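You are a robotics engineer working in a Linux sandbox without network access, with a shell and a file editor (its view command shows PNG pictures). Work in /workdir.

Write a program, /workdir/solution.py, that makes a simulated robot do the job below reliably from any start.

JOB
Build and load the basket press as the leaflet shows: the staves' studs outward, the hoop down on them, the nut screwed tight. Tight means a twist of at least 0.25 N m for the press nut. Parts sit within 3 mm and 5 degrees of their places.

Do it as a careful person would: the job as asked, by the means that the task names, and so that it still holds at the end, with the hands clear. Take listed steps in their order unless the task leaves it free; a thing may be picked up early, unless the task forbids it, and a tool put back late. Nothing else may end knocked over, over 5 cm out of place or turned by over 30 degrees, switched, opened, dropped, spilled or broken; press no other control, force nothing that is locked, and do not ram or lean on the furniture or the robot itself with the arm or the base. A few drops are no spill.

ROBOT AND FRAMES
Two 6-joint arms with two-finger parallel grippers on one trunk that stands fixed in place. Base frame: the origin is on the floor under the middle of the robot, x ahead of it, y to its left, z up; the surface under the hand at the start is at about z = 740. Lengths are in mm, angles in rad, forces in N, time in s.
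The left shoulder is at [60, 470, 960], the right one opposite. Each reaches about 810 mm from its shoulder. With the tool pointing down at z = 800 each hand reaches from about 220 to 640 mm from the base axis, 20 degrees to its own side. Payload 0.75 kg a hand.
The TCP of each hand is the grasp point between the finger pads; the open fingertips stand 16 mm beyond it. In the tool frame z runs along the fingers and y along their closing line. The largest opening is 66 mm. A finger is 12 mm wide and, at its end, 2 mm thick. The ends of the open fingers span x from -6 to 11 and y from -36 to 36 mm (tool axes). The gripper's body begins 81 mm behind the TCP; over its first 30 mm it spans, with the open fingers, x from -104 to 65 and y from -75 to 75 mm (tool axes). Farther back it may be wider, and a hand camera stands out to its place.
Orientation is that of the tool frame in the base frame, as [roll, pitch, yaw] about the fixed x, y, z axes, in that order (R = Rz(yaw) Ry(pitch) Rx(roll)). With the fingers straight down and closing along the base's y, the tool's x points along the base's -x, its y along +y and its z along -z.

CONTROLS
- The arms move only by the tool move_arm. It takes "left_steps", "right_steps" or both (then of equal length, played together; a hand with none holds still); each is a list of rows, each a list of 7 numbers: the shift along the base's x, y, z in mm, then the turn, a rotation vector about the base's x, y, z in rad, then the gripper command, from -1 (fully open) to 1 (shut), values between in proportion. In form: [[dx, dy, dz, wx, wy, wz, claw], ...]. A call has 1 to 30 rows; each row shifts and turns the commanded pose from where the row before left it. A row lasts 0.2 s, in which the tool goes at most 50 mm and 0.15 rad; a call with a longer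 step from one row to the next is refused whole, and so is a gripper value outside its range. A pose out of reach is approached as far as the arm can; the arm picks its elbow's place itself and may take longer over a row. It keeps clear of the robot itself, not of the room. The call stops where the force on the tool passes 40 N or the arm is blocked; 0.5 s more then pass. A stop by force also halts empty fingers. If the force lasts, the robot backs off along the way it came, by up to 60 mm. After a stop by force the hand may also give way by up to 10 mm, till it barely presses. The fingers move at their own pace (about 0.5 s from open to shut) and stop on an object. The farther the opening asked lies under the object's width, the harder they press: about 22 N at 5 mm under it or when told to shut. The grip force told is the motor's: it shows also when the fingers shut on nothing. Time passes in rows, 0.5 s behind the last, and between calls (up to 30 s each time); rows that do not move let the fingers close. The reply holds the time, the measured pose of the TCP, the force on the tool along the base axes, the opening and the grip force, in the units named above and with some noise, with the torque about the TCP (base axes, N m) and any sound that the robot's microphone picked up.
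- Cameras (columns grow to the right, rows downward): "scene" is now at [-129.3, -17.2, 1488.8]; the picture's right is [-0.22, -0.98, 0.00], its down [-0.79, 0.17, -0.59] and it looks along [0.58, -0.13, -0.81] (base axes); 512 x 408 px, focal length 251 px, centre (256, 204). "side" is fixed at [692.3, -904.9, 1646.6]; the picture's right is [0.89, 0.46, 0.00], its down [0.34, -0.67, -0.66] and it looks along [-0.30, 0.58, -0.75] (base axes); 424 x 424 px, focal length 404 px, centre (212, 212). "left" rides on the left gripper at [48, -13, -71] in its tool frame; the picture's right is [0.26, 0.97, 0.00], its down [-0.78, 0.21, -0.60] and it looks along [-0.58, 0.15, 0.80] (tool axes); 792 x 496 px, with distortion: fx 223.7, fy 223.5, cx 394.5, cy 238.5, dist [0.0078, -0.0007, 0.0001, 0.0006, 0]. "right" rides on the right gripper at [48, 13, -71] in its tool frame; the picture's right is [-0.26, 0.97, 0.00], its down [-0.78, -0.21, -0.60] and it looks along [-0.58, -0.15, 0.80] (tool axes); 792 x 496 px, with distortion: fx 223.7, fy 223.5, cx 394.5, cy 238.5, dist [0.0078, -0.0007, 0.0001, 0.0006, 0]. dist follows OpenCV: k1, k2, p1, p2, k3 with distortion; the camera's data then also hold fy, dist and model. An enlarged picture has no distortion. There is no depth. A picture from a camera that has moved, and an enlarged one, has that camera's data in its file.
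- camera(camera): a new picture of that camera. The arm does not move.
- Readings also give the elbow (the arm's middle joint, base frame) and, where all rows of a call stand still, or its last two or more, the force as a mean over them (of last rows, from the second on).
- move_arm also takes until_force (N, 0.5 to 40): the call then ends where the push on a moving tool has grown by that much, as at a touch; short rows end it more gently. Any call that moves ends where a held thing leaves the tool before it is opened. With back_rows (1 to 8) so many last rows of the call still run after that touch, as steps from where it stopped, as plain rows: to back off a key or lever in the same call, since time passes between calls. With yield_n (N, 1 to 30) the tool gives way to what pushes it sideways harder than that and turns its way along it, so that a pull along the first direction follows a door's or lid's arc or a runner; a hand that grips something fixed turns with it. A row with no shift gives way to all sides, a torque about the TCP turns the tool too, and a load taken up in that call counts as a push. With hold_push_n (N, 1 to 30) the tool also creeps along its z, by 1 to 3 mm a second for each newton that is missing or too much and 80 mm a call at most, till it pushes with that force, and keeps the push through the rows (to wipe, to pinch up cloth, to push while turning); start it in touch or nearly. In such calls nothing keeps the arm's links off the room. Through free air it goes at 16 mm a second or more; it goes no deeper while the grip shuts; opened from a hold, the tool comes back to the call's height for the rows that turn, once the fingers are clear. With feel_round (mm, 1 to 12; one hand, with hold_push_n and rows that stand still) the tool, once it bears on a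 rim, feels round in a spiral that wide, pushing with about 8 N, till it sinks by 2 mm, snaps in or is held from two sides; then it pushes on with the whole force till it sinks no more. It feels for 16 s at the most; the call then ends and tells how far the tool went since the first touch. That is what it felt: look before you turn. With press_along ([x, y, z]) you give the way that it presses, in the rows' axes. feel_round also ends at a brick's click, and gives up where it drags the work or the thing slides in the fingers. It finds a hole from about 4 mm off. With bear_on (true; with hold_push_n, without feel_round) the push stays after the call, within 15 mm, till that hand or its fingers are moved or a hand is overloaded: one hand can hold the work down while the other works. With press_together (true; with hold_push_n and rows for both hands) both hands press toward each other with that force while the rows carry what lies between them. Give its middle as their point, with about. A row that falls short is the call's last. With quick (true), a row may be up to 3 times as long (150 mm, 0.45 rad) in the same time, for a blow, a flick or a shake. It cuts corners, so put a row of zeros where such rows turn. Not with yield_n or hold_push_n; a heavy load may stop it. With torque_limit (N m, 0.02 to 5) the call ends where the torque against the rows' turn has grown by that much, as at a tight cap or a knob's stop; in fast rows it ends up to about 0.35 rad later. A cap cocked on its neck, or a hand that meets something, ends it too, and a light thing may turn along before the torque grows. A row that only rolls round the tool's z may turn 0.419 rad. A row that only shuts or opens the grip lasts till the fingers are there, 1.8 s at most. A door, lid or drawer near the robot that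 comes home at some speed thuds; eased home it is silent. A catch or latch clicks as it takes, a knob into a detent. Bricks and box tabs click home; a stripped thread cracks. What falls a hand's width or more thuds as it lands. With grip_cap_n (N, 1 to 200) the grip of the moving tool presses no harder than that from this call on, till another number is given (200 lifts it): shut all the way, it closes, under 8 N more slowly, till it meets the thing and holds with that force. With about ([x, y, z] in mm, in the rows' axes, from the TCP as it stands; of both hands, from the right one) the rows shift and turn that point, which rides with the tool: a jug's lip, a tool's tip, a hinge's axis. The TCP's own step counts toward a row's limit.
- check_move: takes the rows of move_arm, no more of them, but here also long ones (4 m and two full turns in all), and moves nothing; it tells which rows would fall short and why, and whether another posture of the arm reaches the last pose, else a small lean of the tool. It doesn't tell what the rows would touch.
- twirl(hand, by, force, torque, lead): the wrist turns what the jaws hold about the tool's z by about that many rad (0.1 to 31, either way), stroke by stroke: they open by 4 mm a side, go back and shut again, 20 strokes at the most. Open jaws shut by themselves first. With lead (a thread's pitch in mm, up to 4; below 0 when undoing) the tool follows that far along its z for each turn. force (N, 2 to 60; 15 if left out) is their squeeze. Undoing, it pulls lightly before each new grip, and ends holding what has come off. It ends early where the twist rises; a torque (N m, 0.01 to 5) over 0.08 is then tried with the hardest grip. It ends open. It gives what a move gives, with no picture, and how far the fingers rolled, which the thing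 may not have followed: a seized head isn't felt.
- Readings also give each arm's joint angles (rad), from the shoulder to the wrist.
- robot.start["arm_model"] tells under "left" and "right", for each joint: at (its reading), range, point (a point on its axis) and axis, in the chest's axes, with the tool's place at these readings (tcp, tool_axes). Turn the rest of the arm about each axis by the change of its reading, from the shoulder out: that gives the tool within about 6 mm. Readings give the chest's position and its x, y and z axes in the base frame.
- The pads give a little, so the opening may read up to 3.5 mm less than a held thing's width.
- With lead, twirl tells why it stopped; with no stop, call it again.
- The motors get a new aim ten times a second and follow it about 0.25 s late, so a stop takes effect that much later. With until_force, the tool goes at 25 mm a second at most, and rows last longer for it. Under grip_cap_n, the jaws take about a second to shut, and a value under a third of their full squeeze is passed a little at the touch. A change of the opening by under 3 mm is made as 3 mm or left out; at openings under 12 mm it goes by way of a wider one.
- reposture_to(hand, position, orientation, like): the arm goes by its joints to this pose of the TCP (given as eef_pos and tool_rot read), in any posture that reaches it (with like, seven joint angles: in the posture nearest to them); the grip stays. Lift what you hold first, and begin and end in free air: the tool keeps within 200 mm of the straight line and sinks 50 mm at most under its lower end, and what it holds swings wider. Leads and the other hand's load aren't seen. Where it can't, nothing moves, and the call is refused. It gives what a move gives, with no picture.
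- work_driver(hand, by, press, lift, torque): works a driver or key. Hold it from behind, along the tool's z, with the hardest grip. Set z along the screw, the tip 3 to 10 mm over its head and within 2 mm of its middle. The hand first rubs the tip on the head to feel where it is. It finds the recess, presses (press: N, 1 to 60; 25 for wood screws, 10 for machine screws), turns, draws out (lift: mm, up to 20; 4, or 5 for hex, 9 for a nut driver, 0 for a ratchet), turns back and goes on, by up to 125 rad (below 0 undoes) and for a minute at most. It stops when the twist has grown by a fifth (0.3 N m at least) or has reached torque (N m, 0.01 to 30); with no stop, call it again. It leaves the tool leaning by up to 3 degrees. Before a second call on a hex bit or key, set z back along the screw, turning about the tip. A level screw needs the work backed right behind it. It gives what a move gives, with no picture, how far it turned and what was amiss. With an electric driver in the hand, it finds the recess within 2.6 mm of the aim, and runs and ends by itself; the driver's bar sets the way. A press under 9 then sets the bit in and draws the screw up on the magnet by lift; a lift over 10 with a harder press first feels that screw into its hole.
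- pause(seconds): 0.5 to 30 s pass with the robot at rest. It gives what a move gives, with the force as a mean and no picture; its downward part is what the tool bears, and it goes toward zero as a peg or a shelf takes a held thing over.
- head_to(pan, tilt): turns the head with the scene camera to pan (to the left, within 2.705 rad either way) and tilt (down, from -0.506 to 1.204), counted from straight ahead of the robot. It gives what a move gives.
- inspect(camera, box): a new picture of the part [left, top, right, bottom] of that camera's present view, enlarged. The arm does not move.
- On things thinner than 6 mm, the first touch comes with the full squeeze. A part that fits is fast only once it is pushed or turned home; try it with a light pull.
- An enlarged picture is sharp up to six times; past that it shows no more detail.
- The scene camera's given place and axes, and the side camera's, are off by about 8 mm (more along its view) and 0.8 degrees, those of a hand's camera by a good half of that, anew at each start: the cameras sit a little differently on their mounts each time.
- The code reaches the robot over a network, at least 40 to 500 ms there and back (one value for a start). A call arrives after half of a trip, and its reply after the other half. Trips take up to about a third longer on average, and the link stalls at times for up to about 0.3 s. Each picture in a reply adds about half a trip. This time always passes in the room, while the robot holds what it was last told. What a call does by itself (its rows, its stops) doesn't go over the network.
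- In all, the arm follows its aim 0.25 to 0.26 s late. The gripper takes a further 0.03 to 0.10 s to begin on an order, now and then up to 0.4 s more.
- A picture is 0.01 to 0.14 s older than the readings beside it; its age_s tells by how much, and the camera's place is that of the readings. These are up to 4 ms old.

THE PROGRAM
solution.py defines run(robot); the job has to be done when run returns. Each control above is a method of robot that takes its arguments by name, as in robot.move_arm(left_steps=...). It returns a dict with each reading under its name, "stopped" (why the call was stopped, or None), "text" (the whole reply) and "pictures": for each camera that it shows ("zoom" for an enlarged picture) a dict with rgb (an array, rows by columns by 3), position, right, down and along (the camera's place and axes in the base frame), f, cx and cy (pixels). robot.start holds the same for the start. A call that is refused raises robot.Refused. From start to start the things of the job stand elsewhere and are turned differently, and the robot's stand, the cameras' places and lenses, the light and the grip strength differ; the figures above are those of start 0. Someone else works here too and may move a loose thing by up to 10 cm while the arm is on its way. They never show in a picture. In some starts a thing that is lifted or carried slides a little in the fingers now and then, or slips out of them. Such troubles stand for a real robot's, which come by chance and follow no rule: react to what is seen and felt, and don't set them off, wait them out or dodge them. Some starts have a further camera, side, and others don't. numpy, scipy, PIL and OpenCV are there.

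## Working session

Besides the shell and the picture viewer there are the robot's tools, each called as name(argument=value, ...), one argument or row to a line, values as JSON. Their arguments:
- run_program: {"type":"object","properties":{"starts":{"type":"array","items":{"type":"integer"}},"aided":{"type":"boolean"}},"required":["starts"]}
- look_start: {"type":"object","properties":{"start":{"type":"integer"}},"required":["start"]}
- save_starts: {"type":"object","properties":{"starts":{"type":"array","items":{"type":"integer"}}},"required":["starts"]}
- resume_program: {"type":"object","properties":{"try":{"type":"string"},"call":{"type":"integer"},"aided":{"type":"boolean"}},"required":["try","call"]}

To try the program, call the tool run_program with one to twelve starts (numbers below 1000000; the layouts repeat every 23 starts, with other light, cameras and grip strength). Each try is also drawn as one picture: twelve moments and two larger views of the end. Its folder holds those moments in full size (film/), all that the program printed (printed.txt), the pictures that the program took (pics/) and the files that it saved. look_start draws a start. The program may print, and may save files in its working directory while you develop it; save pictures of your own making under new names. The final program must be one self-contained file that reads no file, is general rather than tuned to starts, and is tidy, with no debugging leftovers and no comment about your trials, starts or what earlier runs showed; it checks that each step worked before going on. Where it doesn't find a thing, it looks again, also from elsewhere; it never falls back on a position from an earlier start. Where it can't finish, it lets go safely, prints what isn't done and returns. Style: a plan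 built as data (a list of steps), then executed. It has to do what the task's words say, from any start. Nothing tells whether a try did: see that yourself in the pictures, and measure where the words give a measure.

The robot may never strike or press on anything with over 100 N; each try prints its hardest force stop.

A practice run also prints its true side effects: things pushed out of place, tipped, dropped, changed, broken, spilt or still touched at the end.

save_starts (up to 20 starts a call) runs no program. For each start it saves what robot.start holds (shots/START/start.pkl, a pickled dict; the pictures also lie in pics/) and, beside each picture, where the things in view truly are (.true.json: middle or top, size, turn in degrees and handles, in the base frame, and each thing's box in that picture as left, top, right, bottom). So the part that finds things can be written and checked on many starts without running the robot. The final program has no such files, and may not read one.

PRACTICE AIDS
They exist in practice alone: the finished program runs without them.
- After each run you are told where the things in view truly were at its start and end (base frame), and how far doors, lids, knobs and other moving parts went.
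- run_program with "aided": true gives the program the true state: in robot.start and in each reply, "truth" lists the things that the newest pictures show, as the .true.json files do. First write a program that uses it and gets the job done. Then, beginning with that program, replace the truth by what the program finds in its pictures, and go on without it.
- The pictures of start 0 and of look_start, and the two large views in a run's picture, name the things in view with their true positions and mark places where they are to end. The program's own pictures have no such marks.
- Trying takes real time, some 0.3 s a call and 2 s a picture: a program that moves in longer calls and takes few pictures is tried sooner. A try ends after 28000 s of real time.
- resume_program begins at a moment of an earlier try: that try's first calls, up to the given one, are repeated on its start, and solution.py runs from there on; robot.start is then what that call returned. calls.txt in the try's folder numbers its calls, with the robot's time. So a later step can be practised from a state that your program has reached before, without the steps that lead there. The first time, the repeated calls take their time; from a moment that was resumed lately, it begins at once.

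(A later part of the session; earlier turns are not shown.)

```bash
cd /workdir; wc -l src/*.py dev/*.py tools/*; cat tools/build.sh; cat src/0_*.py src/1_geo.py src/2_parts.py
```

```text
    161 src/1_geo.py
    103 src/2_parts.py
    180 src/3_views.py
     87 src/4_find.py
    206 src/5_arms.py
    102 src/6_rig.py
    207 src/7_plan.py
    231 src/8_job.py
     45 dev/bundle.py
     14 dev/draw.py
     11 dev/f0.py
     31 dev/f1.py
     11 dev/f2.py
     18 dev/f3.py
     15 dev/f4.py
     11 dev/f5.py
     19 dev/g0.py
     21 dev/g1.py
     17 dev/g2.py
     16 dev/g3.py
     22 dev/g4.py
     28 dev/g5.py
      8 dev/g6.py
    303 dev/geo.py
     52 dev/harness.py
     25 dev/kin.py
     43 dev/par.py
     74 dev/rig0.py
     86 dev/tracing.py
      0 tools/__pycache__
      2 tools/build.sh
     32 tools/det.py
     37 tools/feas.py
      1 tools/feasall.sh
     13 tools/mont.py
     21 tools/reach0.py
     14 tools/truth.py
   2267 total
#!/bin/bash
cd /workdir && cat src/[0-9]*.py > core.py
"""Build and load the basket press with two arms, guided by edge models of its parts."""
from collections import namedtuple
from functools import lru_cache
from itertools import product

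import cv2
import numpy as np
from scipy.optimize import least_squares
from scipy.spatial import ConvexHull
from scipy.spatial.transform import Rotation

cv2.setNumThreads(1)
PI = np.pi


# ---------------------------------------------------------------- poses (4 x 4, mm and rad)

def pose(rot=np.eye(3), at=(0, 0, 0)):
    rot, at = np.asarray(rot), np.asarray(at)
    m = np.zeros(np.broadcast_shapes(rot.shape[:-2], at.shape[:-1]) + (4, 4))
    m[..., :3, :3], m[..., :3, 3], m[..., 3, 3] = rot, at, 1
    return m


def shift(x=0.0, y=0.0, z=0.0):
    return pose(at=np.stack(np.broadcast_arrays(x, y, z), -1))


def turn(axis, angle):
    i, j = {"x": (1, 2), "y": (2, 0), "z": (0, 1)}[axis]
    m = np.zeros(np.shape(angle) + (4, 4)) + np.eye(4)
    m[..., i, i] = m[..., j, j] = np.cos(angle)
    m[..., j, i], m[..., i, j] = np.sin(angle), -np.sin(angle)
    return m


def inv(m):
    back = np.swapaxes(m[..., :3, :3], -1, -2)
    return pose(back, -(back @ m[..., :3, 3:])[..., 0])


def carry(m, points):
    moved = np.asarray(points, float) @ np.swapaxes(m[..., :3, :3], -1, -2)
    return moved + (m[:3, 3] if m.ndim == 2 else m[..., None, :3, 3])


def twist(six):
    """The pose that shifts by the first three numbers and turns by the last three."""
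    six = np.array(six, float)
    return pose(Rotation.from_rotvec(six[..., 3:]).as_matrix(), six[..., :3])


def untwist(m):
    return np.concatenate([m[..., :3, 3], Rotation.from_matrix(m[..., :3, :3]).as_rotvec()], -1)


def length(v):
    return np.linalg.norm(v, axis=-1)


def unit(v):
    return v / np.maximum(length(v), 1e-9)[..., None]


# ---------------------------------------------------------------- solid models

def prism(outline, *heights):
    return np.array([(x, y, z) for x, y in outline for z in heights], float)


def cuboid(x0, x1, y0, y1, z0, z1):
    return prism([(x0, y0), (x1, y0), (x1, y1), (x0, y1)], z0, z1)


def lathe(*profile, sides=24):
    """The convex solid through circles of the given (radius, height)."""
    a = (np.arange(sides) + 0.5) * 2 * PI / sides
    return np.vstack([prism(r * np.c_[np.cos(a), np.sin(a)], z) for r, z in profile])


def around(solid, count):
    return [carry(turn("z", 2 * PI * k / count), solid) for k in range(count)]


def ring(*profile, sides):
    """A many-sided ring with a convex section of (apothem, height) points."""
    return around([(r, s * r * np.tan(PI / sides), z) for r, z in profile for s in (-1, 1)], sides)


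def wall(inner, outer, z0, z1, sides):
    return ring((inner, z0), (outer, z0), (outer, z1), (inner, z1), sides=sides)


def mirrored(solid):
    return [np.array(solid, float), np.array(solid) * (-1.0, 1, 1)]


class Bulk:
    """A union of convex solids."""

    def __init__(self, solids):
        self.solids = list(solids)
        planes = [np.unique(ConvexHull(solid).equations.round(6), axis=0) for solid in self.solids]
        self.planes = np.vstack(planes)
        self.first = np.cumsum([0] + [len(p) for p in planes[:-1]])
        self.corners = np.vstack(self.solids)
        self.low, self.high = self.corners.min(0), self.corners.max(0)
        self.middle = (self.low + self.high) / 2
        self.radius = length(self.corners - self.middle).max()

    def distance(self, points):
        """A lower bound of each point's distance, negative inside."""
        heights = self.planes[:, :3] @ points.T + self.planes[:, 3:]
        return np.maximum.reduceat(heights, self.first).min(0) if len(points) else np.zeros(0)

    def hides(self, eye, points, grow=-0.15):
        """Which of the points this bulk, grown by some mm, hides from the eye."""
        rays = points - eye
        near = length(np.cross(rays, self.middle - eye)) < (self.radius + 5) * length(rays)
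        hidden = np.zeros(len(points), bool)
        if near.any():
            height = (self.planes[:, :3] @ eye + self.planes[:, 3] - grow)[:, None]
            slope = self.planes[:, :3] @ rays[near].T + 1e-12
            cut = -height / slope
            enter = np.maximum.reduceat(np.where(slope < 0, cut, 0), self.first)
            leave = np.minimum.reduceat(np.where(slope > 0, cut, 1), self.first)
            hidden[near] = (enter < np.minimum(leave, 1)).any(0)
        return hidden


class Shape(Bulk):
    """A bulk with points along the edges that a camera can see, and a plainer bulk to keep clear of."""

    def __init__(self, solids, step=2.0, plain=None):
        super().__init__(solids)
        self.bulk = Bulk(plain) if plain else self
        rows = []
        for solid in self.solids:
            hull = ConvexHull(solid)
            for i, k in np.ndindex(hull.neighbors.shape):
                j = hull.neighbors[i, k]
                n1, n2 = hull.equations[[i, j], :3]
                if j > i and n1 @ n2 < 0.9999:
                    a, b = solid[np.delete(hull.simplices[i], k)]
                    count = max(1, round(length(b - a) / step))
                    rows += [(a + (b - a) * (s + 0.5) / count, unit(b - a), n1, n2) for s in range(count)]
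        points, along, n1, n2 = np.array(rows).transpose(1, 0, 2)
        filled = np.mean([self.distance(points + 0.3 * (np.cos(a) * n1 + np.sin(a) * np.cross(along, n1))) < 0
                          for a in (np.arange(72) + 0.5) * PI / 36], axis=0)
        crease = np.abs(filled - 0.5) > 0.06
        keep = (filled < 0.9) & (crease | ((filled < 0.49) & ((n1 * n2).sum(1) > 0.8)))
        self.points, self.along, self.n1, self.n2, self.crease = (a[keep] for a in (points, along, n1, n2, crease))

    def edges(self, eye):
        """The numbers of the edge points that are in sight of the eye."""
        rays = eye - self.points
        outline = (self.n1 * rays).sum(1) * (self.n2 * rays).sum(1) < 0
        index = np.flatnonzero(self.crease | outline)
        return index[~self.hides(eye, self.points[index])]


# ---------------------------------------------------------------- the things of the job

BENCH = 740.0                             # the bench top, in the base frame
FLOOR, RING, SPINDLE = 50.0, 66.0, 188.5  # the press's floor, its ring of slots, its spindle's tip


def press_shape():
    gusset = prism([(51.6, 18.4), (62.3, 18.4), (62.3, 25.8), (51.6, 21.37)], FLOOR, RING)
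    gusset = np.vstack([gusset, carry(turn("z", PI / 4), gusset * (1, -1, 1))])
    feet = around(cuboid(80.5, 117.3, -11.9, 11.9, 0, 6.5), 3)
    return Shape(wall(48.7, 51.6, FLOOR, RING, 8) + wall(62.3, 66.8, FLOOR, RING, 8) + around(gusset, 8)
                 + ring((86.8, FLOOR), (93.2, FLOOR), (95.8, 64), (90.5, 64), sides=40) + feet
                 + [lathe((93.48, FLOOR), (60, 38), sides=40), cuboid(-5.6, 5.6, -48.7, 48.7, FLOOR, 61.5),
                    lathe((6.95, FLOOR), (6.95, 98.7)), lathe((7.1, 98.7), (7.1, SPINDLE - 2), (5.1, SPINDLE))],
                 3, feet + [lathe((60, 0), (97, 45), (97, RING), sides=16), cuboid(-118, -90, -7, 7, 38, 56),
                            lathe((7.3, RING), (7.3, SPINDLE), sides=12)])


def rack_shape():
    xs = [-115] + [55 * k + s for k in (-1.5, -0.5, 0.5, 1.5) for s in (-19, 19)] + [115]
    bars = [cuboid(-115, 115, a, b, 0, 23.7) for a, b in ((-55, -36), (-24, 24), (36, 55))]
    posts = [cuboid(a, b, y - 6, y + 6, 0, 23.7) for a, b in zip(xs[::2], xs[1::2]) for y in (-30, 30)]
    return Shape(bars + posts, 3, [cuboid(-115, 115, -55, 55, 0, 24)])


SHAPES = {
    "press": press_shape(),
    "rack": rack_shape(),
    "leaflet": Shape([carry(turn("y", 0.42), cuboid(0, 3, -212.5, 212.5, 0, 290))], 6,
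                     [prism([(-5, -216), (-5, 216), (200, -216), (200, 216)], 0)
                      .tolist() + cuboid(113, 130, -216, 216, 268, 270).tolist()]),
    "parcel": Shape([np.vstack(mirrored(prism([(45.5, -18), (45.5, -7.5), (19.6, 18.4)], 0.4, 79)))]),
    "stave": Shape([np.vstack(mirrored([(17.85, y, z) for y, z in
                                        ((-4.9, 0), (4.9, 0), (4.9, 98.5), (2, 104), (-4.9, 104))])),
                    cuboid(-6.8, 6.8, 4.9, 9.8, 67.7, 73.6)]),
    "hoop": Shape(wall(63, 66.1, 0, 15.6, 8) + mirrored(cuboid(66.1, 91.8, -3, 3, 0, 15.6)), 3),
    "board": Shape(mirrored(prism([(8.4, -24.9), (50.4, -24.9), (50.4, -4.8), (20.8, 24.8), (8.4, 24.8)], 0, 11.8))
                   + [cuboid(-8.4, 8.4, -17.3, 24.8, 0, 11.8), cuboid(-6.7, 6.7, -9.4, 18, 11.8, 26.3)]),
    "block": Shape([cuboid(-12.9, 12.9, -33.8, 33.8, 0, 25.6)]),
    "nut": Shape([lathe((28.1, 0), (28.1, 3.7), sides=32), lathe((13.1, 3.7), (13.1, 24))]
                 + wall(7.1, 13, 24, 25.9, 24) + mirrored(cuboid(11.2, 29.5, -2.9, 2.9, 10.4, 30.8))),
}


DOWN = turn("y", PI)                      # the tool with its fingers straight down
PAD = np.array([4.0, 0.0, 9.0])           # the middle of the finger pads, in the tool frame

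Grasp = namedtuple("Grasp", "pose width gap cost")
Kind = namedtuple("Kind", "grasps rests seats twins entries gate slack play")


def pinches(point, heading, width, gap, leans, cost=0.0):
    """Grasps with the pads at a point of a part: both ways round, leaning about the closing line."""
    return [Grasp(shift(*point) @ turn("z", heading + flip) @ DOWN @ turn("y", np.radians(lean)) @ shift(*-PAD),
                  width, gap, cost) for flip in (0, PI) for lean in leans]


LEANS = range(-75, 76, 15)
SAME, HALF_TURN = np.eye(4), turn("z", PI)

HUB_GRASP = pinches((0, 0, 16), 0, 26, 7, [0])[0]
PITCH, NUT_HOME, TIGHT = 2.0, FLOOR + 118, 0.45   # the thread's pitch, the blocks' top, the twist aimed at (N m)

# grasps: in the part's frame. rests: how it can lie on the bench. seats: its places in the press's frame.
# twins: turns that make no difference there. entries: where it may hover before it goes in, from its seat.
# gate: the height over its seat at which it gets narrow. slack: how well it has to be centred there.
# play: how far off it may seem when it is down.
KINDS = {
    "parcel": Kind(
        grasps=[g for x in (-15, 0, 15) for g in pinches((x, 0, 71), 0, 36.4, 5, LEANS, 0.3 * (x != 0))
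                + pinches((x, 0, 76), 0, 36.4, 4, LEANS, 1.2)],
        rests=[SAME], seats=[turn("z", side * PI / 2) @ shift(0, 27.5, FLOOR) for side in (1, -1)],
        twins=[SAME], entries=[(0, 16, 34), (0, 6, 100)], gate=16, slack=1.0, play=1.4),
    "stave": Kind(
        grasps=pinches((0, 0, 92), 0, 10, 7, LEANS) + pinches((0, 0, 93), PI / 2, 36, 4, LEANS, 1.0)
        + [g for x in (-10, 10) for g in pinches((x, 0, 94), 0, 10, 7, (-68, -52, 52, 68), 0.6)]
        + [g for y in (-5, 5) for z in (30, 55, 85) for g in pinches((0, y, z), PI / 2, 36, 5, range(-150, 151, 12), 2)],
        rests=[SAME, shift(0, 52, 4.9) @ turn("x", PI / 2), shift(0, -52, 4.9) @ turn("x", 0.072 - PI / 2)],
        seats=[turn("z", k * PI / 4) @ shift(0, 57, FLOOR) for k in range(8)],
        twins=[SAME], entries=[(0, 18, 36), (0, 0, 40), (0, 0, 120)], gate=16, slack=0.7, play=3.5),
    "hoop": Kind(
        grasps=[g for x in (-77, 77) for g in pinches((x, 0, 9.5), 0, 6, 6, LEANS)]
        + [g for a in np.arange(8) * PI / 4 if abs(np.cos(a)) < 0.9
           for g in pinches((64.5 * np.cos(a), 64.5 * np.sin(a), 9.5), a + PI / 2, 3, 6, LEANS, 1.0)],
        rests=[SAME], seats=[turn("z", PI / 2) @ shift(z=FLOOR + 73.8)],
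        twins=[SAME, HALF_TURN], entries=[(0, 0, 52), (0, 0, 80)], gate=29, slack=1.2, play=4.5),
    "board": Kind(
        grasps=pinches((0, 5, 21), PI / 2, 13.4, 6, LEANS),
        rests=[SAME], seats=[turn("z", side * PI / 2) @ shift(0, 25.5, FLOOR + 80) for side in (1, -1)],
        twins=[SAME], entries=[(0, 14, 42), (0, 0, 75)], gate=24, slack=0.8, play=3.0),
    "block": Kind(
        grasps=[g for y in (-21, 21) for g in pinches((0, y, 24), PI / 2, 26, 4, LEANS, 0.2)]
        + pinches((0, 0, 16), PI / 2, 26, 6, LEANS),
        rests=[SAME], seats=[shift(0, side * 21.3, FLOOR + 92) @ turn("z", PI / 2) for side in (1, -1)],
        twins=[SAME, HALF_TURN], entries=[(12, 0, 32), (-12, 0, 32), (0, 0, 62)], gate=14.5, slack=0.9, play=1.4),
    "nut": Kind(
        grasps=[g for a in (-0.45, 0, 0.45) for g in pinches((0, 0, 16), a, 26, 6, LEANS, 2 * abs(a))]
        + [g for x in (-22, 22) for g in pinches((x, 0, 23), 0, 6, 6, LEANS, 2.0)],
        rests=[SAME], seats=[shift(z=SPINDLE - 9)],
        twins=[turn("z", k * PI / 6) for k in range(12)], entries=[(0, 0, 28)], gate=9, slack=0.7, play=2.0),
}

wc: tools/__pycache__: Is a directory
cat: 'src/0_*.py': No such file or directory
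```

```bash
cd /workdir; cat src/3_views.py src/4_find.py
```

```text
# ---------------------------------------------------------------- pictures, and models fitted to their edges

Fit = namedtuple("Fit", "motion share count covariance")


class View:
    """A picture with its pinhole camera; colours are kept as log brightness and two log tints."""

    def __init__(self, rgb, f, centre, camera, screens=()):
        self.rgb, self.f, self.centre, self.camera = rgb, f, np.array(centre, float), camera
        self.screens = list(screens)
        r, g, b = np.log(rgb.astype(np.float32) + 14).transpose(2, 0, 1)
        self.colour = np.dstack([(r + g + b) / 3, r - b, 2 * g - r - b])
        self.size = np.array(rgb.shape[1::-1])

    def reduced(self, times):
        rgb = cv2.resize(self.rgb, None, fx=1 / times, fy=1 / times, interpolation=cv2.INTER_AREA)
        return View(rgb, self.f / times, (self.centre + 0.5) / times - 0.5, self.camera, self.screens)

    def pixels(self, points):
        """The pixels of points that are given in the camera's frame."""
        return self.f * points[..., :2] / np.maximum(points[..., 2:], 1) + self.centre

    def project(self, points):
        return self.pixels(carry(inv(self.camera), points))

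    def shows(self, pixels, margin=3):
        return ((pixels > margin) & (pixels < self.size - 1 - margin)).all(-1)

    def rays(self, pixels):
        flat = (np.asarray(pixels) - self.centre) / self.f
        return np.concatenate([flat, np.ones_like(flat[..., :1])], -1) @ self.camera[:3, :3].T

    def ground(self, pixels, height):
        """Where the pixels' rays meet a level plane."""
        rays, eye = self.rays(pixels), self.camera[:3, 3]
        return eye + rays * (height - eye[2]) / np.minimum(rays[..., 2:], -1e-3)

    def clear(self, points, screens=()):
        """Which of the points (base frame) no screen hides; a screen is (bulk, pose, margin)."""
        seen = np.ones(len(points), bool)
        for bulk, where, grow in [*self.screens, *screens]:
            local = inv(where)
            seen[seen] = ~bulk.hides(carry(local, self.camera[:3, 3]), carry(local, points[seen]), grow)
        return seen


def sample(image, pixels):
    pixels = np.asarray(pixels, np.float32)
    return cv2.remap(image, pixels[..., 0], pixels[..., 1], cv2.INTER_LINEAR, borderMode=cv2.BORDER_REPLICATE)


def sight(view, shape, where, screens=(), most=300):
    """Edge points of a shape that a view shows: base frame, pixels, and normals in the picture."""
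    index = shape.edges(carry(inv(where), view.camera[:3, 3]))
    local = inv(view.camera) @ where
    points = carry(local, shape.points[index])
    index = index[view.shows(view.pixels(points)) & (points[:, 2] > 10)]
    index = index[view.clear(carry(where, shape.points[index]), screens)]
    points = carry(local, shape.points[index])
    pixels = view.pixels(points)
    along = view.pixels(points + 0.1 * shape.along[index] @ local[:3, :3].T) - pixels
    weight = np.minimum(1, length(along) * points[:, 2] / (0.06 * view.f))
    keep = np.random.default_rng(0).random(len(index)) < weight * most / max(weight.sum(), 1)
    return carry(where, shape.points[index[keep]]), pixels[keep], unit(along[keep])[:, ::-1] * (1, -1)


def crossings(view, pixels, normals, span):
    """The edges that cross each normal: their offsets (px) and strengths (0 to 1), strongest first."""
    steps = np.arange(-span - 4, span + 5)[None, :, None]
    along = normals[:, None, ::-1] * (1, -1)
    lines = pixels[:, None] + steps * normals[:, None]
    left, middle, right = (sum(sample(view.colour, lines + (side + k) * along) for k in (-1, 0, 1)) / 3
                           for side in (-3, 0, 3))
    kernel = np.array([[-0.1, -0.45, -0.75, 0, 0.75, 0.45, 0.1]], np.float32) / 1.3
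    across = length(cv2.filter2D((left + middle + right) / 3, -1, kernel))
    askew = length(cv2.blur(left - right, (3, 1)))
    a, b, c = across[:, 3:-5], across[:, 4:-4], across[:, 5:-3]
    clean = np.maximum(b - 0.6 * askew[:, 4:-4], 0)
    strength = np.where((b > a) & (b >= c), clean ** 2 / (clean ** 2 + 0.09 ** 2), 0)
    offset = np.arange(-span, span + 1) + np.clip(0.5 * (c - a) / np.maximum(2 * b - a - c, 1e-6), -0.5, 0.5)
    best = np.argsort(-strength, axis=1)[:, :2 + span // 3]
    return np.take_along_axis(offset, best, 1), np.take_along_axis(strength, best, 1)


def levers(view, frame, points, normals):
    """How far points (base frame) move along their picture normals for a small twist of the frame."""
    p = carry(inv(view.camera), points)
    pull = np.c_[normals, -(normals * p[:, :2]).sum(1) / p[:, 2]] * view.f / p[:, 2:]
    pull = pull @ view.camera[:3, :3].T @ frame[:3, :3]
    return np.c_[pull, np.cross(carry(inv(frame), points), pull)]


def consensus(lever, offset, strength, mean, starts, width):
    """The change of unknowns (each of spread 1 about its mean) that lays most points on edges."""
    rng = np.random.default_rng(1)
    values, axes = np.linalg.eigh(lever.T @ lever / len(lever))
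    size = np.minimum(1.0, 1.2 * width / np.sqrt(np.maximum(values, 1e-9)))
    z = (rng.normal(size=(starts, len(mean))) * size * rng.uniform(0.3, 1, (starts, 1))) @ axes.T
    z[0] = 0
    trust = min(1.0, 80 / len(lever))
    for sigma in np.geomspace(width, 1.0, 7):
        miss = offset - (z @ lever.T)[..., None]
        weight = strength * np.exp(-0.5 * (miss / sigma) ** 2)
        weight *= trust / sigma ** 2 / (0.25 + weight.sum(2, keepdims=True))
        normal = (lever.T * weight.sum(2)[:, None]) @ lever + np.eye(len(mean))
        z = np.linalg.solve(normal, ((weight * offset).sum(2) @ lever + mean)[..., None])[..., 0]
    miss = offset - (z @ lever.T)[..., None]
    hits = (strength * np.exp(-0.5 * (miss / 1.3) ** 2)).max(2)
    best = np.argmax(hits.sum(1) * trust - 0.25 * ((z - mean) ** 2).sum(1))
    return z[best], hits[best].mean(), np.linalg.inv(normal[best])


def outlines(view, bodies, screens=()):
    """What sight gives, for several bodies (shape, pose) that may hide each other."""
    parts = [sight(view, shape, where, [(s, w, 0.0) for j, (s, w) in enumerate(bodies) if j != k] + list(screens),
                   400 if shape is SHAPES["press"] else 250) for k, (shape, where) in enumerate(bodies)]
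    return [np.concatenate(column) for column in zip(*parts)]


def align(views, bodies, frame, spread, screens=(), spans=(10, 4), starts=60, start=np.eye(4)):
    """Move bodies as one, about a frame and within a spread, till their edges lie on those of the views."""
    spread = np.array(spread, float)
    total = untwist(inv(frame) @ start @ frame)
    for span in spans:
        motion = frame @ twist(total) @ inv(frame)
        found = []
        for view in views:
            points, pixels, normals = outlines(view, [(s, motion @ w) for s, w in bodies], screens)
            if len(points) >= 12:
                found.append((levers(view, motion @ frame, points, normals), *crossings(view, pixels, normals, span)))
        if not found:
            return Fit(motion, 0.0, 0, np.diag(spread ** 2))
        lever, offset, strength = (np.concatenate(column) for column in zip(*found))
        step, share, covariance = consensus(lever * spread, offset, strength, -total / spread, starts, span / 3)
        total = untwist(twist(total) @ twist(step * spread))
        starts = max(6, starts // 4)
    return Fit(frame @ twist(total) @ inv(frame), share, len(lever), covariance * np.outer(spread, spread))


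def edge_maps(view, blur):
    """For eight directions, how clearly an edge crosses each pixel."""
    smooth = cv2.GaussianBlur(view.colour, (0, 0), 0.8)
    gx, gy = (cv2.Sobel(smooth, -1, *d, scale=0.25) for d in ((1, 0), (0, 1)))
    xx, xy, yy = (cv2.GaussianBlur((a * b).sum(2), (0, 0), 0.8) for a, b in ((gx, gx), (gx, gy), (gy, gy)))
    power = np.hypot(xx - yy, 2 * xy) + 1e-9
    level = power / (power + 0.08 ** 2)
    maps = []
    for a in np.arange(8) * PI / 4:
        agree = ((xx - yy) * np.float32(np.cos(a)) + 2 * xy * np.float32(np.sin(a))) / power
        crest = level * np.maximum(agree, 0) ** 2
        maps.append(cv2.GaussianBlur(crest - 0.7 * cv2.blur(crest, (15, 15)), (0, 0), blur))
    return np.array(maps)


def direction(normals):
    return np.round(np.arctan2(normals[..., 1], normals[..., 0]) * 8 / PI).astype(int) % 8


def hunt(view, bodies, frame, spread, screens=(), tries=4):
    """Like align, for bodies that may lie far from where they are expected in the picture."""
    ray = carry(inv(view.camera), frame[:3, 3])
    small = view.reduced(max(1, round(view.f / ray[2] / 1.3)))
    _, pixels, normals = outlines(small, bodies, screens)
    if len(pixels) < 12:
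        return Fit(np.eye(4), 0.0, 0, np.diag(np.square(spread)))
    reach = int(min(120, 3 * max(spread[:3]) * small.f / ray[2] + 4))
    maps = np.pad(edge_maps(small, 1.2), ((0, 0), (reach, reach), (reach, reach)))
    score = sum(maps[k, v:v + 2 * reach + 1, u:u + 2 * reach + 1]
                for (u, v), k in zip(pixels.round().astype(int), direction(normals)))
    peaks = np.argwhere(score >= cv2.dilate(score, np.ones((7, 7))))
    fits = []
    for v, u in peaks[np.argsort(-score[tuple(peaks.T)])[:tries]] - reach:
        moved = unit(ray + np.array([u, v, 0]) * ray[2] / small.f) * length(ray)
        fits.append(align([small], bodies, frame, spread, screens, (8, 4), 60,
                          shift(*view.camera[:3, :3] @ (moved - ray))))
    best = max(fits, key=lambda fit: fit.share * min(1, fit.count / len(pixels)))
    return align([view], bodies, frame, spread, screens, (8, 4), 30, best.motion)


# ---------------------------------------------------------------- finding things on the bench

CELL, AREA = 2.5, (100, 880, -960, 660)            # the grid on which things are sought, and its bounds
Find = namedtuple("Find", "score kind where")


class Evidence:
    """For each place over the bench, how well the views agree that an edge runs there."""

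    def __init__(self, views, screens):
        self.views = [view.reduced(2) for view in views]
        self.maps = [edge_maps(view, 1.0) for view in self.views]
        self.screens, self.levels, self.layers = screens, {}, {}
        self.grid = np.dstack(np.mgrid[AREA[0]:AREA[1]:CELL, AREA[2]:AREA[3]:CELL]).astype(np.float32)
        self.coarse = self.grid[3::6, 3::6].reshape(-1, 2)

    def fine(self, values):
        return values.reshape(len(self.grid) // 6, -1).repeat(6, 0).repeat(6, 1)

    def level(self, height):
        """For each view, the grid's pixels at a height and whether they are in sight."""
        if height not in self.levels:
            self.levels[height] = []
            points = np.dstack([self.grid, np.full(self.grid.shape[:2], height, np.float32)])
            for view in self.views:
                pixels = view.project(points).round().astype(np.int32)
                seen = view.shows(pixels, 1) & self.fine(view.clear(prism(self.coarse, height), self.screens))
                self.levels[height].append((seen * (pixels[..., 1] * view.size[0] + pixels[..., 0]), seen))
        return self.levels[height]

    def layer(self, height, along):
        if (height, along) not in self.layers:
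            total, count = np.zeros((2, *self.grid.shape[:2]), np.float32)
            points = prism(self.coarse, height)
            for view, maps, (pixels, seen) in zip(self.views, self.maps, self.level(height)):
                way = view.project(points + along) - view.project(points)
                total += seen * maps.ravel()[pixels + maps[0].size * self.fine(direction(way[:, ::-1] * (1, -1)))]
                count += seen
            self.layers[height, along] = np.pad(total / (count + 0.7), 100)
        return self.layers[height, along]

    def peaks(self, shape, rest, yaws, count):
        """The likeliest poses of a shape that lies on the bench in a given way."""
        eyes = carry(inv(rest), 500 * lathe((0.7, 1), sides=8))
        seen = np.bincount(np.concatenate([shape.edges(eye) for eye in eyes]), minlength=len(shape.points))
        index = np.searchsorted(np.cumsum(seen), np.linspace(1, seen.sum(), 90))
        rows, columns = self.grid.shape[:2]
        best, best_yaw = np.zeros((2, rows, columns), np.float32)
        for yaw in yaws:
            placed, score = turn("z", yaw) @ rest, np.zeros_like(best)
            for point, along in zip(carry(placed, shape.points[index]), shape.along[index] @ placed[:3, :3].T):
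                step = 4 if abs(along[2]) < 0.3 else 20
                height = step * round(point[2] / step)
                i, j = 100 + np.round((point + along * (height - point[2]) * along[2])[:2] / CELL).astype(int)
                score += self.layer(BENCH + height, bearing(along))[i:i + rows, j:j + columns]
            best_yaw[score > best] = yaw
            best = np.maximum(best, score)
        cells = np.argwhere((best >= cv2.dilate(best, np.ones((9, 9)))) & (best > 0))
        return [shift(*self.grid[i, j], BENCH) @ turn("z", best_yaw[i, j]) @ rest
                for i, j in cells[np.argsort(-best[tuple(cells.T)])[:count]]]


def bearing(along):
    """One of a few directions that is near to that of an edge."""
    level = abs(along[2]) < 0.3
    heading = np.round(np.arctan2(along[1], along[0]) * 8 / PI) % 8 * PI / 8
    return ((np.cos(heading), np.sin(heading), 0) if level
            else tuple(np.round(2.4 * along * np.sign(along[2])) + 0.0))


def seek(evidence, views, kind, rests, yaws, count, screens, lift=1.5):
    """Poses of a kind of thing, fitted to the views from the likeliest places."""
    shape, finds = SHAPES[kind], []
    for rest in rests:
        for where in evidence.peaks(shape, rest, yaws, count):
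            frame = pose(at=carry(where, shape.middle))
            fit = align(views, [(shape, where)], frame, (3, 3, lift, 0.005, 0.005, 0.1), screens, (6, 3), 16)
            finds.append(Find(fit.share * fit.count / (fit.count + 25), kind, fit.motion @ where))
    return sorted(finds, key=lambda find: -find.score)


def overlap(a, b):
    """Whether two bodies (shape, pose) reach well into each other."""
    return any(first.bulk.distance(carry(inv(here) @ there, (second.points - second.middle) * 0.85 + second.middle)
                                   ).min() < -1 for (first, here), (second, there) in ((a, b), (b, a)))
```

```bash
cd /workdir; cat src/5_arms.py src/6_rig.py
```

```text
# ---------------------------------------------------------------- the robot's cameras and arms

WIDEST = 66.0
JOINT_LOW = np.array([-2.0, -1.6, 0.42, -2.2, 0.2, -3.0])
JOINT_HIGH = np.array([2.0, 1.19, 2.9, 2.2, 2.12, 3.0])
DECK = Bulk([cuboid(-240, 177, -608, 608, 770, 835)])
FINGER = Bulk([[(x, y, z) for x0, x1, y0, y1, z in ((-0.5, 10, 0, 2.2, 16), (-17, 21, 5.8, 26.5, -38))
                for x in (x0, x1) for y in (y0, y1)], cuboid(-23, 25, 6, 26.5, -82, -38)])
PALM = Bulk([cuboid(-36, 32, -75, 75, -112, -81), cuboid(-112, -55, -23, 23, -140, -92),
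             cuboid(-60, 30, -28, 28, -228, -112)])
FOREARM = Bulk([cuboid(-32, 32, -48, 48, 140, 325), cuboid(-25, 25, -32, 32, -25, 140)])
UPPER_ARM = Bulk([cuboid(-22, 22, -40, 40, 0, 240), cuboid(-25, 85, -52, 52, 240, 330)])
SKIN = np.array([(x, y, z) for z in (16, 10, 3, -5, -13, -21, -29, -38, -48, -58, -70)
                 for x in np.linspace(np.interp(-z, (-16, 58), (-0.5, -23)), np.interp(-z, (-16, 50), (10, 24)), 5)
                 for y in (np.interp(-z, (-16, 58), (0, 7)), np.interp(-z, (-16, 38), (2.2, 26.5)))])
HAND_BALLS = np.array([(x, y, -97, 17) for x in (-20, 16) for y in range(-60, 61, 15)]
                      + [(-82, 0, -116, 31), (-48, 0, -122, 18), (40, 0, -95, 14)]
                      + [(0, 0, z, 33) for z in (-130, -155, -180, -205)])
ARM_BALLS = np.array([(0, 0, z, 50 if z > 140 else 35) for z in range(20, 301, 28)])


def fingers(tool, opening, margin):
    return [(FINGER, tool @ np.diag([1.0, side, 1, 1]) @ shift(y=opening / 2), margin) for side in (1, -1)]


def camera_pose(picture):
    u, _, vt = np.linalg.svd(np.array([picture[key] for key in ("right", "down", "along")]).T)
    return pose(u @ vt, picture["position"])


class Camera:
    """A camera whose told place is off by errors that are estimated from pictures."""

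    spread = np.array([8, 8, 12, 0.014, 0.014, 0.014])

    def __init__(self, name, start):
        self.name, picture = name, start["pictures"][name]
        self.told = camera_pose(picture)
        self.size = np.array(picture["rgb"].shape[1::-1])
        self.f, self.centre = picture["f"], np.array([picture["cx"], picture["cy"]])
        self.error = np.zeros(len(self.spread))

    def place(self, told, error):
        return told @ twist(error)

    def box(self, points, margin):
        """The part of the picture that shows the points with a margin in mm."""
        local = carry(inv(self.place(self.told, self.error)), points)
        depth = np.maximum(local[:, 2:], 20)
        low, high = (self.f * (local[:, :2] + side * margin) / depth + self.centre for side in (-1, 1))
        return np.clip(low.min(0), 0, self.size), np.clip(high.max(0), 0, self.size)


class Arm(Camera):
    """An arm with its hand camera. Its errors: base twist, joint offsets, sag, and the camera's mount."""

    spread = np.array([5, 5, 4, 0.003, 0.003, 0.003] + [0.03] * 6 + [0.006] * 3 + [3, 3, 3, 0.007, 0.007, 0.007])

    def __init__(self, name, start):
        super().__init__(name, start)
        self.side = 1 if name == "left" else -1
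        self.shoulder = shift(60, 470 * self.side, 960)
        self.mount = np.eye(4)
        self.read(start)
        self.mount = inv(self.told) @ camera_pose(start["pictures"][name])
        self.read(start)
        self.lags = np.array([(3, 15, 12, 2, 1, 2), (-3, -9, 7, -2, -8, -2)]) / 1000
        self.aim, self.opening, self.load = self.q - self.lags.mean(0), WIDEST, None
        self.home = shift(260, 400 if name == "left" else -520, 1120) @ DOWN

    def read(self, reply):
        tool = pose(Rotation.from_euler("xyz", reply[self.name + "_tool_rot"]).as_matrix(),
                    reply[self.name + "_eef_pos"])
        self.q, self.told = self.unfold(tool), tool @ self.mount
        self.width, self.force = reply[self.name + "_gripper_width"], np.array(reply[self.name + "_ft_force"])
        self.torque = reply[self.name + "_ft_torque"][2]

    def chain(self, q):
        """The frames of upper arm, forearm and tool for joint angles, without errors."""
        q = np.moveaxis(q, -1, 0)
        upper = self.shoulder @ turn("z", q[0]) @ turn("y", q[1])
        fore = upper @ shift(59.55, 0, 300) @ turn("y", q[2]) @ turn("z", q[3])
        return upper, fore, fore @ shift(z=300) @ turn("y", q[4]) @ turn("z", q[5]) @ shift(z=199.8)

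    def unfold(self, tool):
        """The joint angles for tool poses, without errors; the elbow is straight if they are too far."""
        wrist = tool[..., :3, 3] - 199.8 * tool[..., :3, 2] - self.shoulder[:3, 3]
        upper, crank = np.hypot(59.55, 300), np.arctan2(59.55, 300)
        bend = np.arccos(np.clip((length(wrist) ** 2 - upper ** 2 - 300 ** 2) / (600 * upper), -1, 1))
        q1 = np.arctan2(wrist[..., 1], wrist[..., 0])
        q2 = (np.arctan2(length(wrist[..., :2]), wrist[..., 2]) - crank
              - np.arctan2(300 * np.sin(bend), upper + 300 * np.cos(bend)))
        rest = inv(turn("z", q1) @ turn("y", q2 + bend + crank)) @ tool
        return np.stack([q1, q2, bend + crank, np.arctan2(rest[..., 1, 2], rest[..., 0, 2]),
                         np.arccos(np.clip(rest[..., 2, 2], -1, 1)),
                         np.arctan2(rest[..., 2, 1], -rest[..., 2, 0])], -1)

    @staticmethod
    def offsets(q, error):
        """How far the joints truly stand from their readings."""
        fore = np.sin(q[..., 1] + q[..., 2])
        sag = np.zeros(q.shape)
        sag[..., 1] = error[12] * (np.sin(q[..., 1] + 0.2) + 0.6 * fore)
        sag[..., 2] = error[13] * fore
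        sag[..., 4] = error[14] * np.sin(q[..., 1] + q[..., 2] + q[..., 4])
        return error[6:12] + sag

    def links(self, q, error=None):
        error = self.error if error is None else error
        base = self.shoulder @ twist(error[:6]) @ inv(self.shoulder)
        return [base @ frame for frame in self.chain(q + self.offsets(q, error))]

    def tool(self, q=None):
        """Where the tool truly is at these readings, or now."""
        return self.links(self.q if q is None else q)[2]

    def solve(self, tool):
        """The readings at which the tool truly has these poses."""
        q = self.unfold(self.shoulder @ inv(self.shoulder @ twist(self.error[:6])) @ tool)
        return q - self.offsets(q - self.error[6:12], self.error)

    def lens(self):
        """The hand camera's true pose in the tool frame."""
        return twist(self.error[15:]) @ self.mount

    def place(self, told, error):
        return self.links(self.unfold(told @ inv(self.mount)), error)[2] @ twist(error[15:]) @ self.mount

    def screens(self, margin):
        """The parts of this arm, as things that hide what lies behind them."""
        upper, fore, tool = self.links(self.q)
        return fingers(tool, self.width, margin) + [(PALM, tool, margin), (FOREARM, fore, margin + 5),
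                                                    (UPPER_ARM, upper, margin + 5)]

    def balls(self, q, opening):
        """Balls that stand for the hand and forearm: their middles for each row of readings, and radii."""
        _, fore, tool = self.links(q)
        skin = SKIN + (0, opening / 2, 0)
        hand = np.vstack([HAND_BALLS, (*carry(self.lens(), (0, 0, -8)), 15)])
        middles = [carry(tool, skin), carry(tool, skin * (1, -1, 1)), carry(tool, hand[:, :3]),
                   carry(fore, ARM_BALLS[:, :3])]
        return np.concatenate(middles, 1), np.r_[np.zeros(2 * len(SKIN)), hand[:, 3], ARM_BALLS[:, 3]]

    def aim_for(self, q):
        """The aim that should bring the readings to q, given each joint's lag when falling and rising."""
        way = q - self.q
        lag = np.where(way > 0, self.lags[1], self.lags[0])
        share = np.clip(np.abs(way) / 0.003, 0, 1)
        return q - share * lag - (1 - share) * (self.q - self.aim)

    def learn(self, way):
        """Note the lags after a move through free air; way is how far each joint went last."""
        for lags, moved in zip(self.lags, (way < -0.005, way > 0.005)):
            lags[moved] += 0.6 * (self.q - self.aim - lags)[moved]


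def within_reach(q):
    """How far (rad) the joints are from their limits; negative if they are past them."""
    return np.minimum(q - JOINT_LOW, JOINT_HIGH - q).min(-1)


Sighting = namedtuple("Sighting", "camera told mark seen weights")


class Calibration:
    """Estimates the cameras' and arms' errors, and where the fixed things are, from sightings of those."""

    def __init__(self, cameras):
        self.cameras, self.marks, self.sightings = cameras, {}, []

    def add(self, camera, told, view, mark, fit):
        seen = inv(view.camera) @ fit.motion @ self.marks[mark]
        lever = np.array([untwist(inv(seen) @ twist(step) @ seen) for step in np.diag([0.4] * 3 + [0.0015] * 3)])
        covariance = 2 * fit.covariance + lever.T @ lever + np.diag([0.1] * 3 + [0.002] * 3) ** 2
        self.sightings.append(Sighting(camera, told, mark, seen, np.linalg.inv(np.linalg.cholesky(covariance))))

    def adjust(self):
        spread = np.concatenate([camera.spread for camera in self.cameras] + [(200, 200, 1)] * len(self.marks))
        cuts = np.cumsum([len(camera.spread) for camera in self.cameras])
        groups = [[np.array(column) for column in zip(*[(s.told, list(self.marks).index(s.mark), inv(s.seen), s.weights)
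                                                        for s in self.sightings if s.camera is camera])]
                  for camera in self.cameras]

        def unpack(x):
            *errors, moves = np.split(x * spread, cuts)
            dx, dy, spin = moves.reshape(-1, 3).T
            return errors, np.array(list(self.marks.values())) @ shift(dx, dy) @ turn("z", spin)

        def misses(x):
            errors, marks = unpack(x)
            found = [x]
            for camera, error, group in zip(self.cameras, errors, groups):
                if group:
                    told, mark, unseen, weights = group
                    found.append((weights @ untwist(unseen @ inv(camera.place(told, error)) @ marks[mark])[..., None]))
            return np.concatenate(found, axis=None)

        first = np.concatenate([camera.error for camera in self.cameras] + [np.zeros(3 * len(self.marks))]) / spread
        best = least_squares(misses, first, loss="soft_l1", f_scale=1.5, ftol=1e-4, max_nfev=25)
        errors, marks = unpack(best.x)
        for camera, error in zip(self.cameras, errors):
            camera.error = error
        self.marks = dict(zip(self.marks, marks))
        self.residual = best.fun[len(spread):].reshape(-1, 6)


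class Trouble(Exception):
    """A step did not go as planned."""


class Rig:
    """The robot: its moves, in calibrated terms, and its pictures."""

    def __init__(self, robot):
        self.robot = robot
        self.scene = Camera("scene", robot.start)
        self.right, self.left = self.arms = [Arm(name, robot.start) for name in ("right", "left")]
        self.calibration = Calibration([self.scene, *self.arms])

    def play(self, arm, aims, opening=None, **options):
        """Send a list of joint aims as rows; tells why the arm was stopped, if it was."""
        arm.opening = arm.opening if opening is None else min(opening, WIDEST)
        tools = arm.chain(np.array([arm.aim, *aims]))[2]
        rows = np.c_[np.diff(tools[:, :3, 3], axis=0), untwist(tools[1:] @ inv(tools[:-1]))[:, 3:],
                     np.full(len(aims), 1 - 2 * arm.opening / WIDEST)]
        for first in range(0, len(rows), 30):
            reply = self.robot.move_arm(**{arm.name + "_steps": rows[first:first + 30].tolist()}, **options)
            arm.read(reply)
            if reply["stopped"]:
                arm.aim = arm.q
                return reply["stopped"]
        arm.aim = aims[-1]
        return None

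    def sweep(self, arm, stops, opening=None):
        """Go by the joints through a list of readings, easing into each."""
        aims, before = [arm.aim], arm.q
        for q in stops:
            goal = q - np.where(q > before, arm.lags[1], arm.lags[0])
            tools = arm.chain(np.linspace(aims[-1], goal, 9))[2]
            steps = untwist(inv(tools[:-1]) @ tools[1:])
            count = int(12 * max(length(steps[:, :3]).max() / 42, length(steps[:, 3:]).max() / 0.135)) + 2
            ease = np.arange(1, count + 1)[:, None] / count
            aims += list(aims[-1] + (goal - aims[-1]) * ease ** 2 * (3 - 2 * ease))
            way, before = q - before, q
        stopped = self.play(arm, aims[1:] + aims[-1:], opening)
        if stopped:
            raise Trouble(f"the {arm.name} arm was stopped on its way: {stopped}")
        arm.aim = np.clip(arm.aim, arm.q - 0.03, arm.q + 0.03)
        arm.learn(way)

    def glide(self, arm, tool, step=8.0, free=True, opening=None, **options):
        """Move the tool in a straight line; free tells that it is to touch nothing."""
        start, before = arm.tool(), arm.q
        whole = untwist(inv(start) @ tool)
        count = int(max(length(whole[:3]) / step, length(whole[3:]) / (0.012 * step))) + 1
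        path = arm.solve(start @ twist(whole * np.arange(1, count + 1)[:, None] / count))
        aims = path + arm.aim_for(path[-1]) - path[-1]
        stopped = self.play(arm, [*aims, aims[-1]], opening, **options)
        if free and not stopped:
            arm.learn(path[-1] - before)
        return stopped

    def settle(self, arm, tool, point, sideways, upright=2.0, step=8.0):
        """Bring a point of the tool to within some mm of where it is in that pose; tells if it got there."""
        for left in range(5, -1, -1):
            miss = carry(arm.tool(), point) - carry(tool, point)
            if length(miss[:2]) < sideways and abs(miss[2]) < upright:
                return True
            if left:
                self.glide(arm, tool, step)
        return False

    def grip(self, arm, opening, rows=1):
        """Move only the fingers, over so many rows."""
        for part in np.linspace(arm.opening, opening, rows + 1)[1:]:
            self.play(arm, [arm.aim], part)

    def shoot(self, camera, low, high):
        """An enlarged picture of a box in a camera's view."""
        zoom = np.clip((camera.size / np.maximum(high - low, 1)).min(), 1, 6)
        half = camera.size / zoom / 2
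        middle = np.clip((low + high) / 2, half, camera.size - half)
        box = np.r_[middle - half, middle + half].round().astype(int).tolist()
        picture = self.robot.inspect(camera=camera.name, box=box)["pictures"]["zoom"]
        camera.told = camera_pose(picture)
        screens = [(DECK, SAME, 3)]
        for arm in self.arms:
            screens += arm.screens(1.5)[:2] if arm is camera else arm.screens(6)
        return View(picture["rgb"], picture["f"], (picture["cx"] - 0.5, picture["cy"] - 0.5),
                    camera.place(camera.told, camera.error), screens)

    def look(self, camera, points, margin=12):
        return self.shoot(camera, *camera.box(points, margin))

    def panorama(self):
        """The whole bench as the head camera sees it, joined from enlarged tiles."""
        low, high = self.scene.box(cuboid(170, 800, -850, 520, BENCH, BENCH + 110), 0)
        tile = self.scene.size / 4
        counts = np.ceil((high - low) / tile).astype(int)
        low = np.clip((low + high - counts * tile) / 2, 0, self.scene.size - counts * tile).round()
        rows = [[self.shoot(self.scene, low + tile * (i, j), low + tile * (i + 1, j + 1)) for i in range(counts[0])]
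                for j in range(counts[1])]
        first = rows[0][0]
        return View(np.vstack([np.hstack([view.rgb for view in row]) for row in rows]),
                    first.f, first.centre, first.camera, first.screens)
```

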